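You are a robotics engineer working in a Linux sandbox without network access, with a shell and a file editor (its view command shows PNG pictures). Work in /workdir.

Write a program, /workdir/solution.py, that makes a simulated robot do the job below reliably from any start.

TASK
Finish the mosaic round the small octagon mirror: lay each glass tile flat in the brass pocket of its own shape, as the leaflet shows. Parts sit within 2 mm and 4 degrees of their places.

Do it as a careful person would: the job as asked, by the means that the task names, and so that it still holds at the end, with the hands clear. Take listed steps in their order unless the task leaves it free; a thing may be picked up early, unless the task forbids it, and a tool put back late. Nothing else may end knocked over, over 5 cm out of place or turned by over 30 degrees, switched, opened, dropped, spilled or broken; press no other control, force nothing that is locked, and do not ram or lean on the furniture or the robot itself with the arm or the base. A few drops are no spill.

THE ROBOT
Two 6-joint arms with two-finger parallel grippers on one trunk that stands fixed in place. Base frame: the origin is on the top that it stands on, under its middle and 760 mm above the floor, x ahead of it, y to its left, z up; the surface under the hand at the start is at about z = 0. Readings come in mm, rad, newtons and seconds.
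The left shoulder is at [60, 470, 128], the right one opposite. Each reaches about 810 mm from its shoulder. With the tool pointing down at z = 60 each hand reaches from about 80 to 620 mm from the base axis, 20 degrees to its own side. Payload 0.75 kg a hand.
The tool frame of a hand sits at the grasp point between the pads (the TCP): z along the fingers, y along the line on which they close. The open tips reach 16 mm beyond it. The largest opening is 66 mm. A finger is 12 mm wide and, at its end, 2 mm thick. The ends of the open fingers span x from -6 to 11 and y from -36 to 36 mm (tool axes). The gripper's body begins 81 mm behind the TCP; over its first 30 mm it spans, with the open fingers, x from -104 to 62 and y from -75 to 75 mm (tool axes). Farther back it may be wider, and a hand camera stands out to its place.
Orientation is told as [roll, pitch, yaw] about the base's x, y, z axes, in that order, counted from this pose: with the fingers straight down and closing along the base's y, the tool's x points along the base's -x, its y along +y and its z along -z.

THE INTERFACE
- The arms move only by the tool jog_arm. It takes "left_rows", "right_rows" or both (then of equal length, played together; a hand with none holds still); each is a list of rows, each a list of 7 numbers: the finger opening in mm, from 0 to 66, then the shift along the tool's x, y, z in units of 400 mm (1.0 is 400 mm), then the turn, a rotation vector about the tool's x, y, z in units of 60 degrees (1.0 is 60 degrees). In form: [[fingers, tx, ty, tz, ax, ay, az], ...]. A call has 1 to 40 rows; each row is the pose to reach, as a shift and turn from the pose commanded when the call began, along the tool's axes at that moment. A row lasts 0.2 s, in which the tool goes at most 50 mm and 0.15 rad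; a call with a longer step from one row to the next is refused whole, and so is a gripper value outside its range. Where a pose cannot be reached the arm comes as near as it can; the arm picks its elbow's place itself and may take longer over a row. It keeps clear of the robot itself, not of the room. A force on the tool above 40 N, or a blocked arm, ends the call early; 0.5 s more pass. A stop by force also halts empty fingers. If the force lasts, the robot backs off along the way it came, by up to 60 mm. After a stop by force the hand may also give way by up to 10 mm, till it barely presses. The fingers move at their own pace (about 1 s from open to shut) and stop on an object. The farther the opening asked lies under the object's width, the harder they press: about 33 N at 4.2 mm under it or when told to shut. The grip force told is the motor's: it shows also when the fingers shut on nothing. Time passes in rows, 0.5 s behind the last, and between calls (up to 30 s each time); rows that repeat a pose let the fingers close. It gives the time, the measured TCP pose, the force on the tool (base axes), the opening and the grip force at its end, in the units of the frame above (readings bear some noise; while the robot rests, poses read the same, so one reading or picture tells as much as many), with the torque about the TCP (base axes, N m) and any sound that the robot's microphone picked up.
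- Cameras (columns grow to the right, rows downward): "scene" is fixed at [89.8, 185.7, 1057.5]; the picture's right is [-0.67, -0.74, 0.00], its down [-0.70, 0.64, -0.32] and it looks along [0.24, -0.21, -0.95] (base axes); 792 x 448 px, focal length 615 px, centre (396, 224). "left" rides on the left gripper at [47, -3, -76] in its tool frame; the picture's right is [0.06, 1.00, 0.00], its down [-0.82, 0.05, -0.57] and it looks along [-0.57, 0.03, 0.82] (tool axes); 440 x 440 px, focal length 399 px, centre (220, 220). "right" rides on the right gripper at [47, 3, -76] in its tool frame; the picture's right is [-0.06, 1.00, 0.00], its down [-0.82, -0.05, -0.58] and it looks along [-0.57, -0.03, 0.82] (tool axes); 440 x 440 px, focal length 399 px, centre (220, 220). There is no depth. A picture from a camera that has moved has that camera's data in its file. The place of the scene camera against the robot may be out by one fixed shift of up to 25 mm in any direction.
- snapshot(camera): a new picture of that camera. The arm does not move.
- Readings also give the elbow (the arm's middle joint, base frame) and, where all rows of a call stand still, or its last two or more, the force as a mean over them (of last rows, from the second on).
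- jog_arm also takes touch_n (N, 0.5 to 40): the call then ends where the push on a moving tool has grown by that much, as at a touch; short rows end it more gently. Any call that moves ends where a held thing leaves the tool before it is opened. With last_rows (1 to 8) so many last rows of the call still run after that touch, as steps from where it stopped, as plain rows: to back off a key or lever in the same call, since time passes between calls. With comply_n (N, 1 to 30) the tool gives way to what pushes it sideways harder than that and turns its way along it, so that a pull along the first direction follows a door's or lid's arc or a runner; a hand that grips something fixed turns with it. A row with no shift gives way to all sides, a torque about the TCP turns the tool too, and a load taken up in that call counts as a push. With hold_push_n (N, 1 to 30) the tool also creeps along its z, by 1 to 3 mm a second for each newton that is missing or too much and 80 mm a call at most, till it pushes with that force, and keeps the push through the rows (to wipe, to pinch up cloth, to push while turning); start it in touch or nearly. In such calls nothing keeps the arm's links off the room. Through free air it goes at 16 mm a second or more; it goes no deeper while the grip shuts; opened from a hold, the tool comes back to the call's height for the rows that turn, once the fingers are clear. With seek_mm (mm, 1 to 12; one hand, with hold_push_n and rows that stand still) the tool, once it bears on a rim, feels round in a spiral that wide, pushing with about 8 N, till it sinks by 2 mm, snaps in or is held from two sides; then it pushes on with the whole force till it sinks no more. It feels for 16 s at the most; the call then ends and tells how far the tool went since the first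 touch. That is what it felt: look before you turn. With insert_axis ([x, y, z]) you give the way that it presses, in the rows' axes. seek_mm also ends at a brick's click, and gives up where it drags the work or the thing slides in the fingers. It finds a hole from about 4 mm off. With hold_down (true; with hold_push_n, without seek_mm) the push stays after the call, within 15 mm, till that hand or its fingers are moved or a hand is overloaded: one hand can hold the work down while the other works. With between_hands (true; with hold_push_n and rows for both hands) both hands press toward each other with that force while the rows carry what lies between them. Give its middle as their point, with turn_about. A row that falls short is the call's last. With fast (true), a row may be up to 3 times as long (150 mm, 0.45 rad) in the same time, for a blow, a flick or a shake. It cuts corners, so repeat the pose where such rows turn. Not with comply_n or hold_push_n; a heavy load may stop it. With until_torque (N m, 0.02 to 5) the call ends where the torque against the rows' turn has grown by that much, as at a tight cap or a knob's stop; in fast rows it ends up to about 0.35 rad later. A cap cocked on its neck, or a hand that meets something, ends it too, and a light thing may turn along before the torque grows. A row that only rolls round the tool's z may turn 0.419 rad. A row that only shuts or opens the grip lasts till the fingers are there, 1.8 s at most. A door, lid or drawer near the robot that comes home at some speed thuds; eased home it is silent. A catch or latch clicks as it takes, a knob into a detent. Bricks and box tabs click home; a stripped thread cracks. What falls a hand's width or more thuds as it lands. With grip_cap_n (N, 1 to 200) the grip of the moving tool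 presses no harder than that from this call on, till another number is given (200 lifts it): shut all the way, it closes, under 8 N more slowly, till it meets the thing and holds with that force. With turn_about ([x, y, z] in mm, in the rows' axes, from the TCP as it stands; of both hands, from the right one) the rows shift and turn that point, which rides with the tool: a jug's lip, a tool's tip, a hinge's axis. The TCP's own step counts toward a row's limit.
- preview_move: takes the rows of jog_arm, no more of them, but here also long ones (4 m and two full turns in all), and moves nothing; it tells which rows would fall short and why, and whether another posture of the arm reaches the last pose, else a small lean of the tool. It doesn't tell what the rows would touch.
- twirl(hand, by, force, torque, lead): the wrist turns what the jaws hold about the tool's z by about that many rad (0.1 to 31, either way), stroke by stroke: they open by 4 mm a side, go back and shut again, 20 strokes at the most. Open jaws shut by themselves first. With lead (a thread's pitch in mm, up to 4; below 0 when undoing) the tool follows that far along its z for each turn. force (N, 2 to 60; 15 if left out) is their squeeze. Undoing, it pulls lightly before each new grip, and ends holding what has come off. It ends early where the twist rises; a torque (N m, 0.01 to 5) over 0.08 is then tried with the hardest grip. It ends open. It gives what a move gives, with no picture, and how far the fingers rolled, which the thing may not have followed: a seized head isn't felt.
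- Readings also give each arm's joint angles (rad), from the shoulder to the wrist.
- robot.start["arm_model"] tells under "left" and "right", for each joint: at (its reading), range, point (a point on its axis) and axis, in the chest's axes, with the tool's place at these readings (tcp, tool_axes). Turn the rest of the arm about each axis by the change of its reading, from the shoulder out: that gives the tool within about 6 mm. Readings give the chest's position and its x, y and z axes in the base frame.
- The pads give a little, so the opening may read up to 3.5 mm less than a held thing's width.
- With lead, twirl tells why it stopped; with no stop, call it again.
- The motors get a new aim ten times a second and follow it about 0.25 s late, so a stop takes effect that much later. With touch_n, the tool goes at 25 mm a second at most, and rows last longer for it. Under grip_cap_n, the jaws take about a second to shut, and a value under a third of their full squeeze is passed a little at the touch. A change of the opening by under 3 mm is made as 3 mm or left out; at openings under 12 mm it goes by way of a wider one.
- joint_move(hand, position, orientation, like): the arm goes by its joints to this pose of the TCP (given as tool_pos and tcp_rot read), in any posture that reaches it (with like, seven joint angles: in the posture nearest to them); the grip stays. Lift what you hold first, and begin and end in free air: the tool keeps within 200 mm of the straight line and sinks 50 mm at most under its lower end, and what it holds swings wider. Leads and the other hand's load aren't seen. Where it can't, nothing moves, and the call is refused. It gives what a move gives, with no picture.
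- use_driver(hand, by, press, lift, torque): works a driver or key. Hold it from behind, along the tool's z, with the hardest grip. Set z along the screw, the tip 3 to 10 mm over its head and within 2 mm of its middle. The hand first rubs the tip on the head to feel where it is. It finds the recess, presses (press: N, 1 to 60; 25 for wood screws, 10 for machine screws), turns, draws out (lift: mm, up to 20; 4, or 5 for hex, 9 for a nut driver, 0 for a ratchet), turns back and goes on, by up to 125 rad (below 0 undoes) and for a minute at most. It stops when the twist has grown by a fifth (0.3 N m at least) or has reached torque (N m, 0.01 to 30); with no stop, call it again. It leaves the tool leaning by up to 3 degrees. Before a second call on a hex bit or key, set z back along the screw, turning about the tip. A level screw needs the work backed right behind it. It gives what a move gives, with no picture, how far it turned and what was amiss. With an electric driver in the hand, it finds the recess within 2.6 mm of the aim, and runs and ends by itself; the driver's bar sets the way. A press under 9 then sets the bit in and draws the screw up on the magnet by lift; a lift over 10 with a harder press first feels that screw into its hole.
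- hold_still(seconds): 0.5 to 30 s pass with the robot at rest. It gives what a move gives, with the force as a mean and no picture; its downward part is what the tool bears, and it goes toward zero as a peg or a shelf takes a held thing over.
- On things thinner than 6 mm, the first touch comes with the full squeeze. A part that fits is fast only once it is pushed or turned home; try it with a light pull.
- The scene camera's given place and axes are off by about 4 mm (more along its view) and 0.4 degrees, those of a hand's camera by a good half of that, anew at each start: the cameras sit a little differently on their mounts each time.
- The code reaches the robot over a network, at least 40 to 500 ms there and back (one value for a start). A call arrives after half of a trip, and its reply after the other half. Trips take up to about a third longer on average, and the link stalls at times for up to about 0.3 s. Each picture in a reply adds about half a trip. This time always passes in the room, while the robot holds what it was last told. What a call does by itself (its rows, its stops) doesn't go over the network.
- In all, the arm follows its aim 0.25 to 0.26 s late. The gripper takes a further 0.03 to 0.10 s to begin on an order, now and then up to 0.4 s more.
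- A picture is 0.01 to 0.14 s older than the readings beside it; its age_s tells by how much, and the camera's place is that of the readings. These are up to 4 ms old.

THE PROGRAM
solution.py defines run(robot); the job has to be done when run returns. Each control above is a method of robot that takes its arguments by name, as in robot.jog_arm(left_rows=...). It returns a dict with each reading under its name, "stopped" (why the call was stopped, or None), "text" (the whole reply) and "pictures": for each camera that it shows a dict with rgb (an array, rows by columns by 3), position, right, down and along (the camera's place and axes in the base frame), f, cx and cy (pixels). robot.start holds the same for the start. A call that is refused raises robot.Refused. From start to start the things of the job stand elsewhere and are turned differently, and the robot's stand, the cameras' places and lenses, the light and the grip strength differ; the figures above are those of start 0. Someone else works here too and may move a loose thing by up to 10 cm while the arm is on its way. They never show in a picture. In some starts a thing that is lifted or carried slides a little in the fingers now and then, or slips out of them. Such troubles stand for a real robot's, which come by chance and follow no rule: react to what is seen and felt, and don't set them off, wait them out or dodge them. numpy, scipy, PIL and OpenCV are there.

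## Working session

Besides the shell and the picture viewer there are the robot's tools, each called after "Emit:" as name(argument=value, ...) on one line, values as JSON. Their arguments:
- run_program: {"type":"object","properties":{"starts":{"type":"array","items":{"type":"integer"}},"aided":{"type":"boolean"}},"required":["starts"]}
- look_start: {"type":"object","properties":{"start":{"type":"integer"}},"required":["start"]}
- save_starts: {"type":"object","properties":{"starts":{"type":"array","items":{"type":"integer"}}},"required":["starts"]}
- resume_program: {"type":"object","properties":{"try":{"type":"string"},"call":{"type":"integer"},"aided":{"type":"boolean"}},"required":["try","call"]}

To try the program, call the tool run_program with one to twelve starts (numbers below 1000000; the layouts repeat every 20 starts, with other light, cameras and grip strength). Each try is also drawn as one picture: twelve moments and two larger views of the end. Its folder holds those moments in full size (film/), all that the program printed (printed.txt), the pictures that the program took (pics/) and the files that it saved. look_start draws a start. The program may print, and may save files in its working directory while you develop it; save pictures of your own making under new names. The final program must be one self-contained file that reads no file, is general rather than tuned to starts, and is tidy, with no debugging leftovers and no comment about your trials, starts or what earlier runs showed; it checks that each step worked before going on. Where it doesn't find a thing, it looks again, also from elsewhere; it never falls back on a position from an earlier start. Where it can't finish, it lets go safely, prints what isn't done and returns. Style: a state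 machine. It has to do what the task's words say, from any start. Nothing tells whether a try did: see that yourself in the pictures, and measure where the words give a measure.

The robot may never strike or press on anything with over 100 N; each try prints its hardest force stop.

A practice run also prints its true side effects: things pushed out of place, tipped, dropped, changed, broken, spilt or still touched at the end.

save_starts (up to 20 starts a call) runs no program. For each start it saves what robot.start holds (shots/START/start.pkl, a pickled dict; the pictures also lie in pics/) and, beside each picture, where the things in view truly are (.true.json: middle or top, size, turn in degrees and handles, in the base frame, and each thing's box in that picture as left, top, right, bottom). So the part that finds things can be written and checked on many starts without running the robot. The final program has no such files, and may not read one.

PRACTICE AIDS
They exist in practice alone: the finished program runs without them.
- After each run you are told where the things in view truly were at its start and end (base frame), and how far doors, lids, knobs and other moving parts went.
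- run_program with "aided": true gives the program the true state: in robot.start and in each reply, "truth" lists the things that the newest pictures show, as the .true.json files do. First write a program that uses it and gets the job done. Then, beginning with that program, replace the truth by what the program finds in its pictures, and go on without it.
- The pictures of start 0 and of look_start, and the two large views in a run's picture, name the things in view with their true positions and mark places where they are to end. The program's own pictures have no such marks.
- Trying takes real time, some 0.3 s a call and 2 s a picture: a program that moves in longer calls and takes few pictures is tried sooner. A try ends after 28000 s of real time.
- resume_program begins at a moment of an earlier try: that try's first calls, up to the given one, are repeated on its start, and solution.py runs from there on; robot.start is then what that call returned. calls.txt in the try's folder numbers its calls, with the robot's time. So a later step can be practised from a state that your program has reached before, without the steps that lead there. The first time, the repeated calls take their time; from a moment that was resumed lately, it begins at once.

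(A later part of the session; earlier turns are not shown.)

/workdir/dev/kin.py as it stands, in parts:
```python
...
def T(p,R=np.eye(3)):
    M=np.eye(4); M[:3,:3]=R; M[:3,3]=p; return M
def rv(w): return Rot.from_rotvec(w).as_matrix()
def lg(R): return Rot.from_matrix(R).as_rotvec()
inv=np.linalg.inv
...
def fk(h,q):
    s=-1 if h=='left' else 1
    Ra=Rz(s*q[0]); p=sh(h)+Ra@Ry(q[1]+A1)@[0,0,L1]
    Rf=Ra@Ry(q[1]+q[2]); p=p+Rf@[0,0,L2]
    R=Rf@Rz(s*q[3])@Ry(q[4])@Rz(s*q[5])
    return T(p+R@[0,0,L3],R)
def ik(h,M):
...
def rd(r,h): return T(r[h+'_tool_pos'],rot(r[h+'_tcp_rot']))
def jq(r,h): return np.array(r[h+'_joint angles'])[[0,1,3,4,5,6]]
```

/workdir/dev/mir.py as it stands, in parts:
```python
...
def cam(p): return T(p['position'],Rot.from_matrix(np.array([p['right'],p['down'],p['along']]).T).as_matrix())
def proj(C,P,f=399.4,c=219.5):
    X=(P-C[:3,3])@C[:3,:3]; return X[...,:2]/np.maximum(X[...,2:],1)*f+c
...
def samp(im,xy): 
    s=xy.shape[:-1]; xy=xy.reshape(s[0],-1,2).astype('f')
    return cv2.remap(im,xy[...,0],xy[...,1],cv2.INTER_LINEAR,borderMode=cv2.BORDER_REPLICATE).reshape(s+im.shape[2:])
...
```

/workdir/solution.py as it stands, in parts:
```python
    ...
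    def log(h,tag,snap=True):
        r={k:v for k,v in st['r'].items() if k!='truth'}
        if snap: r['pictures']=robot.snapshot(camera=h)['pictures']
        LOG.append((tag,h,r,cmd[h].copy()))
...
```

View /workdir/v/a.png

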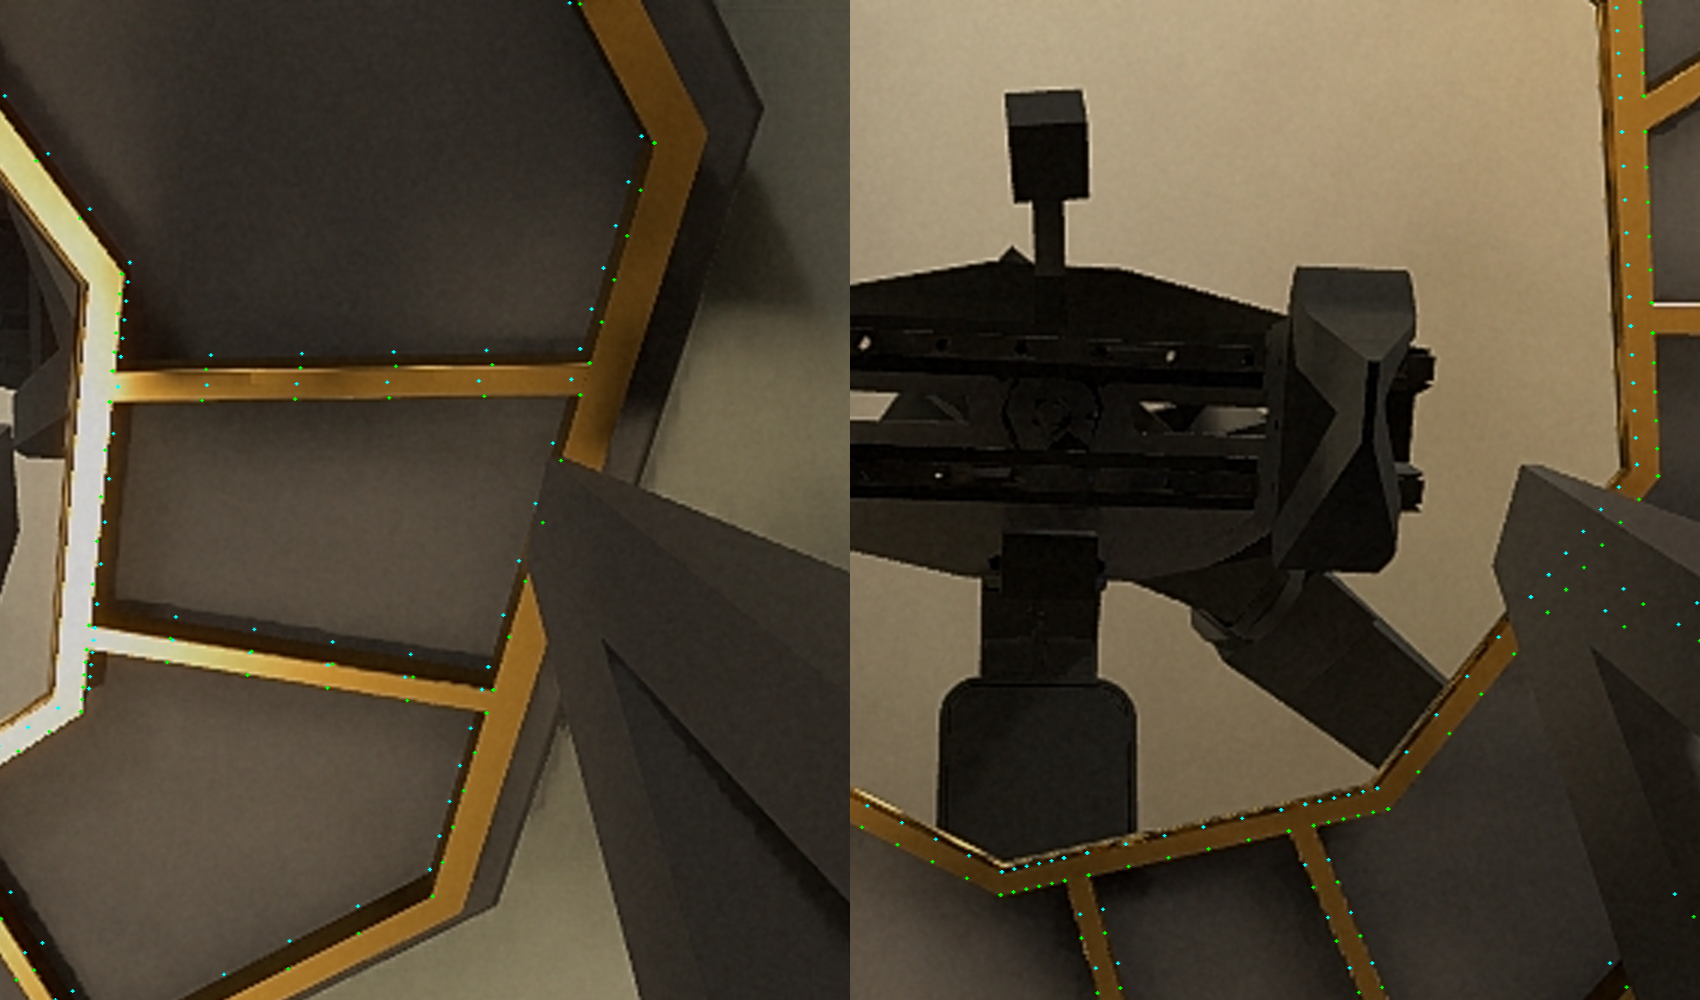

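```bash
cd /workdir/dev; cat > t7.py <<'E'
from mir import *
np.set_printoptions(precision=2,suppress=True,linewidth=200)
G,D=pickle.load(open('cal.pkl','rb'))
def jac(h,q):
    M=fk(h,q); J=[]
    for e in np.eye(6):
        N=fk(h,q+e*1e-6); J.append(np.r_[(N-M)[:3,3]/1000,lg(N[:3,:3]@M[:3,:3].T)]/1e-6)
    return np.array(J).T
for s in range(3):
  for h in ('left','right'):
    A=[d for d in D if d['s']==s and d['h']==h]
    qc=np.array([ik(h,d['cmd']) for d in A]); q=np.array([jq(d['r'],h) for d in A]); e=(q-qc)*1000
    tau=np.array([jac(h,a).T@np.r_[d['r'][h+'_contact_force'],d['r'][h+'_moment']] for a,d in zip(q,A)])
    sg=np.sign(np.diff(qc,axis=0,prepend=qc[:1])); big=abs(np.diff(qc,axis=0,prepend=qc[:1]))>0.045
    a2=np.sin(q[:,1]+A1); a3=np.sin(q[:,1]+q[:,2])
    print(s,h)
    for j in range(6):
        X=np.c_[tau[:,j],np.ones(len(q)),a2*(j==1)]; c=np.linalg.lstsq(X,e[:,j],rcond=None)[0]; r=e[:,j]-X@c
        m=big[:,j]; X2=np.c_[-sg[:,j],np.ones(len(q)),(a2-.7)*(j==1),-(a2-.7)*sg[:,j]*(j in(1,2))][m]; c2=np.linalg.lstsq(X2,e[m,j],rcond=None)[0]
        print('   j',j+1,'mrad/Nm,c,a2',c,'res',r.std().round(1),'tau sd',tau[:,j].std().round(2),'| fric,sag,sag_a2,fric_a2',c2,'res',(e[m,j]-X2@c2).std().round(1))
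E
python3 t7.py
```

```text
0 left
   j 1 mrad/Nm,c,a2 [ 1.92 -0.18  0.  ] res 2.4 tau sd 0.32 | fric,sag,sag_a2,fric_a2 [ 0.54 -0.08  0.    0.  ] res 2.2
   j 2 mrad/Nm,c,a2 [ -3.61  48.54 -41.71] res 9.8 tau sd 0.98 | fric,sag,sag_a2,fric_a2 [14.84 20.18  1.85 13.15] res 2.6
   j 3 mrad/Nm,c,a2 [2.67 8.22 0.  ] res 4.8 tau sd 2.81 | fric,sag,sag_a2,fric_a2 [10.42  8.85  0.   12.92] res 6.7
   j 4 mrad/Nm,c,a2 [10.45 -0.21  0.  ] res 3.4 tau sd 0.14 | fric,sag,sag_a2,fric_a2 [ 4.71 -0.76  0.    0.  ] res 3.1
   j 5 mrad/Nm,c,a2 [-0.71 -0.1   0.  ] res 4.2 tau sd 1.96 | fric,sag,sag_a2,fric_a2 [ 5.37 -1.68  0.    0.  ] res 3.6
   j 6 mrad/Nm,c,a2 [63.18 -1.91  0.  ] res 3.7 tau sd 0.03 | fric,sag,sag_a2,fric_a2 [ 3.76 -2.22  0.    0.  ] res 3.0
0 right
   j 1 mrad/Nm,c,a2 [ 1.26 -0.19  0.  ] res 2.4 tau sd 0.37 | fric,sag,sag_a2,fric_a2 [1.1  1.16 0.   0.  ] res 2.2
   j 2 mrad/Nm,c,a2 [ -2.72  54.29 -47.88] res 9.5 tau sd 1.06 | fric,sag,sag_a2,fric_a2 [16.62 21.24  7.36 20.56] res 4.7
   j 3 mrad/Nm,c,a2 [2.89 8.18 0.  ] res 5.9 tau sd 2.85 | fric,sag,sag_a2,fric_a2 [12.49  7.15  0.   19.78] res 8.6
   j 4 mrad/Nm,c,a2 [14.92  0.63  0.  ] res 3.6 tau sd 0.14 | fric,sag,sag_a2,fric_a2 [ 6.2  -1.59  0.    0.  ] res 2.9
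   j 5 mrad/Nm,c,a2 [-1.48 -0.52  0.  ] res 4.6 tau sd 2.01 | fric,sag,sag_a2,fric_a2 [ 5.96 -1.56  0.    0.  ] res 4.9
   j 6 mrad/Nm,c,a2 [21.88 -0.55  0.  ] res 4.1 tau sd 0.03 | fric,sag,sag_a2,fric_a2 [4.03 1.2  0.   0.  ] res 2.5
1 left
   j 1 mrad/Nm,c,a2 [ 1.05 -0.04  0.  ] res 2.7 tau sd 0.38 | fric,sag,sag_a2,fric_a2 [ 0.25 -0.62  0.    0.  ] res 2.0
   j 2 mrad/Nm,c,a2 [ -1.72  48.62 -41.13] res 10.3 tau sd 0.9 | fric,sag,sag_a2,fric_a2 [14.89 20.46  6.21 16.25] res 3.2
   j 3 mrad/Nm,c,a2 [2.71 6.04 0.  ] res 4.6 tau sd 2.59 | fric,sag,sag_a2,fric_a2 [ 8.94  8.51  0.   -2.58] res 5.8
   j 4 mrad/Nm,c,a2 [7.77 0.98 0.  ] res 3.1 tau sd 0.15 | fric,sag,sag_a2,fric_a2 [ 4.68 -0.37  0.    0.  ] res 2.8
   j 5 mrad/Nm,c,a2 [-1.17  1.45  0.  ] res 4.3 tau sd 1.83 | fric,sag,sag_a2,fric_a2 [ 5.33 -0.21  0.    0.  ] res 3.6
   j 6 mrad/Nm,c,a2 [76.97 -2.57  0.  ] res 3.5 tau sd 0.03 | fric,sag,sag_a2,fric_a2 [ 4.37 -2.07  0.    0.  ] res 2.6
1 right
   j 1 mrad/Nm,c,a2 [ 0.9  -1.04  0.  ] res 2.4 tau sd 0.4 | fric,sag,sag_a2,fric_a2 [ 0.66 -0.28  0.    0.  ] res 1.9
   j 2 mrad/Nm,c,a2 [ -2.    48.44 -42.16] res 9.2 tau sd 0.94 | fric,sag,sag_a2,fric_a2 [15.24 19.93 12.45  9.63] res 2.9
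   j 3 mrad/Nm,c,a2 [ 2.37 10.9   0.  ] res 3.8 tau sd 2.65 | fric,sag,sag_a2,fric_a2 [8.54 9.01 0.   0.62] res 5.1
   j 4 mrad/Nm,c,a2 [10.68  1.    0.  ] res 3.6 tau sd 0.13 | fric,sag,sag_a2,fric_a2 [ 6.12 -1.01  0.    0.  ] res 3.0
   j 5 mrad/Nm,c,a2 [-0.39 -3.28  0.  ] res 4.2 tau sd 1.94 | fric,sag,sag_a2,fric_a2 [ 3.88 -1.56  0.    0.  ] res 3.8
   j 6 mrad/Nm,c,a2 [62.8  -0.35  0.  ] res 3.7 tau sd 0.03 | fric,sag,sag_a2,fric_a2 [ 4.13 -0.14  0.    0.  ] res 2.6
2 left
   j 1 mrad/Nm,c,a2 [ 1.5  -1.42  0.  ] res 3.1 tau sd 0.3 | fric,sag,sag_a2,fric_a2 [-0.43 -0.3   0.    0.  ] res 2.6
   j 2 mrad/Nm,c,a2 [ -1.98  34.97 -22.68] res 10.7 tau sd 0.83 | fric,sag,sag_a2,fric_a2 [15.17 20.98 19.71  8.95] res 3.1
   j 3 mrad/Nm,c,a2 [2.71 6.42 0.  ] res 4.8 tau sd 2.54 | fric,sag,sag_a2,fric_a2 [ 9.93  7.17  0.   -2.78] res 5.5
   j 4 mrad/Nm,c,a2 [13.07  2.14  0.  ] res 4.1 tau sd 0.13 | fric,sag,sag_a2,fric_a2 [ 5.49 -0.73  0.    0.  ] res 3.0
   j 5 mrad/Nm,c,a2 [-1.25  0.84  0.  ] res 4.4 tau sd 1.83 | fric,sag,sag_a2,fric_a2 [6.25 0.3  0.   0.  ] res 3.8
   j 6 mrad/Nm,c,a2 [76.92 -1.7   0.  ] res 3.6 tau sd 0.03 | fric,sag,sag_a2,fric_a2 [ 3.56 -2.14  0.    0.  ] res 2.9
2 right
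   j 1 mrad/Nm,c,a2 [1.77 0.36 0.  ] res 2.7 tau sd 0.37 | fric,sag,sag_a2,fric_a2 [1.33 0.05 0.   0.  ] res 2.8
   j 2 mrad/Nm,c,a2 [ -3.41  52.81 -47.14] res 9.3 tau sd 0.93 | fric,sag,sag_a2,fric_a2 [15.05 19.68  3.08 14.27] res 4.3
   j 3 mrad/Nm,c,a2 [2.64 9.51 0.  ] res 6.3 tau sd 2.68 | fric,sag,sag_a2,fric_a2 [9.84 7.92 0.   8.21] res 8.3
   j 4 mrad/Nm,c,a2 [11.98 -0.86  0.  ] res 3.1 tau sd 0.12 | fric,sag,sag_a2,fric_a2 [5.06 0.15 0.   0.  ] res 3.1
   j 5 mrad/Nm,c,a2 [-1.35 -1.01  0.  ] res 5.8 tau sd 1.92 | fric,sag,sag_a2,fric_a2 [7.11 0.67 0.   0.  ] res 5.0
   j 6 mrad/Nm,c,a2 [27.67  0.61  0.  ] res 4.8 tau sd 0.02 | fric,sag,sag_a2,fric_a2 [ 5.27 -1.22  0.    0.  ] res 4.1
```

```bash
cd /workdir/dev; cat > t8.py <<'E'
from mir import *
from scipy.optimize import least_squares
np.set_printoptions(precision=2,suppress=True,linewidth=200)
mounts={(0,'left'):[-1.55,-2.86,-3.07,0.03,-0.02,0],(0,'right'):[1.45,-0.59,-4.83,-0.13,0.13,0.09],(1,'left'):[2.85,1.,-2.09,0.04,0.1,0.05],(1,'right'):[-0.73,0.89,0.87,-0.28,-0.12,-0.05],(2,'left'):[-0.16,1.28,0.5,-0.11,-0.11,-0.05],(2,'right'):[-0.96,-1.31,1.18,0,-0.01,-0.02]}
out={}
for s in range(3):
    L=pickle.load(open(f'../runs/003_start{s}/log.pkl','rb'))
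    for h in ('left','right'):
        A=[x for x in L if x[1]==h]
        X=[inv(rd(r,h))@cam(r['pictures'][h]) for _,_,r,_ in A]; X0=T(np.mean([x[:3,3] for x in X],0),Rot.from_matrix([x[:3,:3] for x in X]).mean().as_matrix())
        m=np.array(mounts[s,h]); X1=X0@T(m[:3],rv(np.radians(m[3:])))
        for name,B in (('o',[x for x in A if x[0]=='cal']),('h',[x for x in A if x[0]!='cal'])):
            out[s,h,name]=(np.mean([r['pictures'][h]['rgb'] for _,_,r,_ in B],0),X0,X1,np.mean([r[h+'_grip_width'] for _,_,r,_ in B]))
pickle.dump(out,open('fing.pkl','wb'))
ims=[]
for k in [(0,'left','o'),(1,'right','h')]:
    im,X0,X1,w=out[k]; print(w); im=cv2.resize((255*(im[:,:,::-1]/255)**.6).astype(np.uint8),None,fx=2,fy=2,interpolation=cv2.INTER_CUBIC)
    for sg in (-1,1):
        for P in ([6,0,16],[-6,0,16],[6,2,16]):
            u=proj(X1,np.array([P[0],sg*(P[1]+w/2),P[2]])); cv2.circle(im,tuple((u*2+.5).round().astype(int)),2,(0,255,0),-1)
    ims.append(im)
cv2.imwrite('../v/a.png',np.hstack(ims))
E
python3 t8.py
```

```text
66.0
44.9
```

View /workdir/v/a.png

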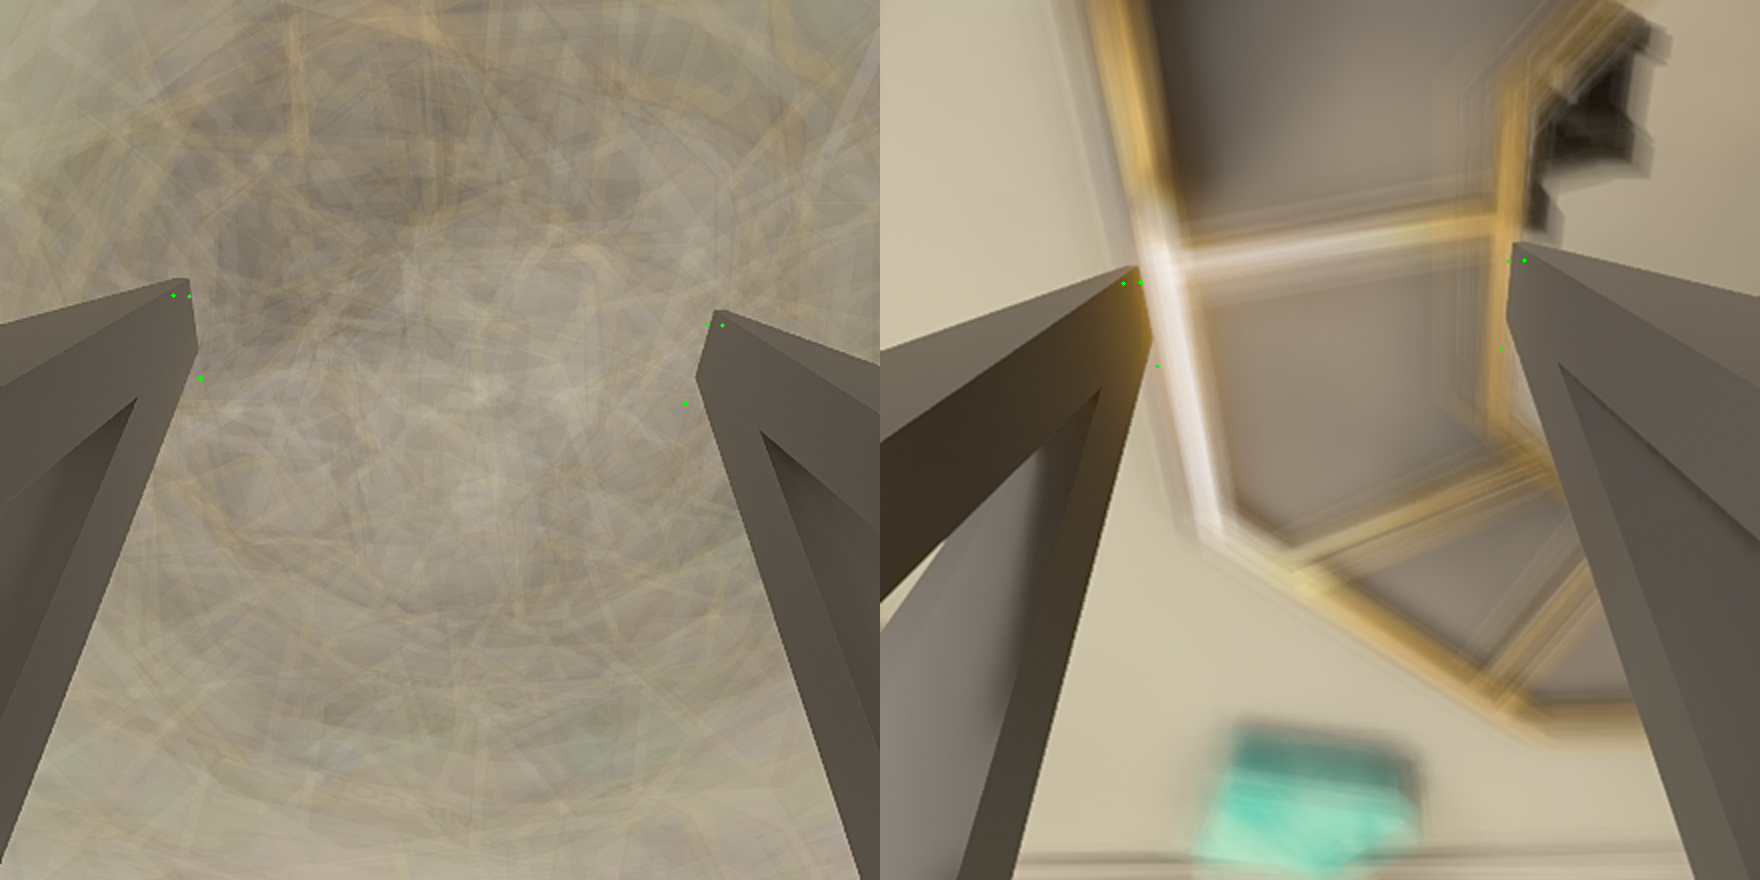

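```bash
cd /workdir/dev; cat > t9.py <<'E'
from mir import *
from scipy.optimize import least_squares
np.set_printoptions(precision=2,suppress=True,linewidth=200)
out=pickle.load(open('fing.pkl','rb'))
im,X0,X1,w=out[0,'left','o']
def back(u,ax,val):
    d=X1[:3,:3]@np.r_[(np.array(u)/2-219.5)/399.4,1]; return X1[:3,3]+d*(val-X1[ax,3])/d[ax]
F=np.array([back((880,381),0,14),back((726,311),2,17),back((713,310),2,17),back((695,378),2,17),back((862,880),1,33)])-[0,33,0]
print(F)
keys=sorted({k[:2] for k in out}); x=np.zeros(15+3*len(keys))
def segs(k,x):
    im,X0,X1,w=out[k]; i=keys.index(k[:2]); C=T(x[15+3*i:18+3*i])@X1; P=F+x[:15].reshape(5,3)+[0,w/2,0]
    return [proj(C,P[[a,a+1]]*[1,s,1]) for s in (-1,1) for a in (0,2,3)]
for rng in (8,4,3):
    obs=[]
    for k in out:
        I=np.log(out[k][0].mean(2).astype('f')+10)
        for j,(a,b) in enumerate(segs(k,x)):
            t=(b-a)/np.linalg.norm(b-a); n=np.array([-t[1],t[0]])*(1 if j>2 else -1); u=a+np.linspace(.15,.85,14)[:,None]*(b-a); u=u[(u>10).all(1)&(u<430).all(1)]
            s=np.arange(-rng,rng,.1); g=samp(I,u[:,None]+(s[:,None]+1)*n)-samp(I,u[:,None]+(s[:,None]-1)*n)
            obs.append((k,j,u+s[g.argmax(1)][:,None]*n))
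    def f(x):
        r=[]
        for k,j,u in obs:
            a,b=segs(k,x)[j]; t=(b-a)/np.linalg.norm(b-a); r.append((u-a)@[-t[1],t[0]])
        return np.r_[np.concatenate(r),x[:15]/10,x[15:]/.5]
    x=least_squares(f,x,loss='soft_l1',f_scale=.5).x; print(np.median(abs(f(x))))
print(F+x[:15].reshape(5,3)); print(x[15:].reshape(-1,3))
E
python3 t9.py
```

```text
[[ 14.     7.33 -10.91]
 [  7.45   2.5   17.  ]
 [  7.49   0.79  17.  ]
 [ -2.67   0.96  17.  ]
 [-11.73   0.   -45.09]]
0.30415499325954615
0.2597117789272374
0.24925761235313637
[[ 13.15  13.77  -9.11]
 [  8.23   1.63  16.74]
 [  7.31  -0.21  15.15]
 [ -1.43  -0.01  15.92]
 [-22.46   5.86 -42.91]]
[[ 0.34 -0.28 -0.09]
 [-0.36 -0.07 -0.27]
 [-0.18  0.4   0.45]
 [ 0.13 -0.28  0.11]
 [ 0.42 -0.19  0.25]
 [-0.23  0.23 -0.57]]
```

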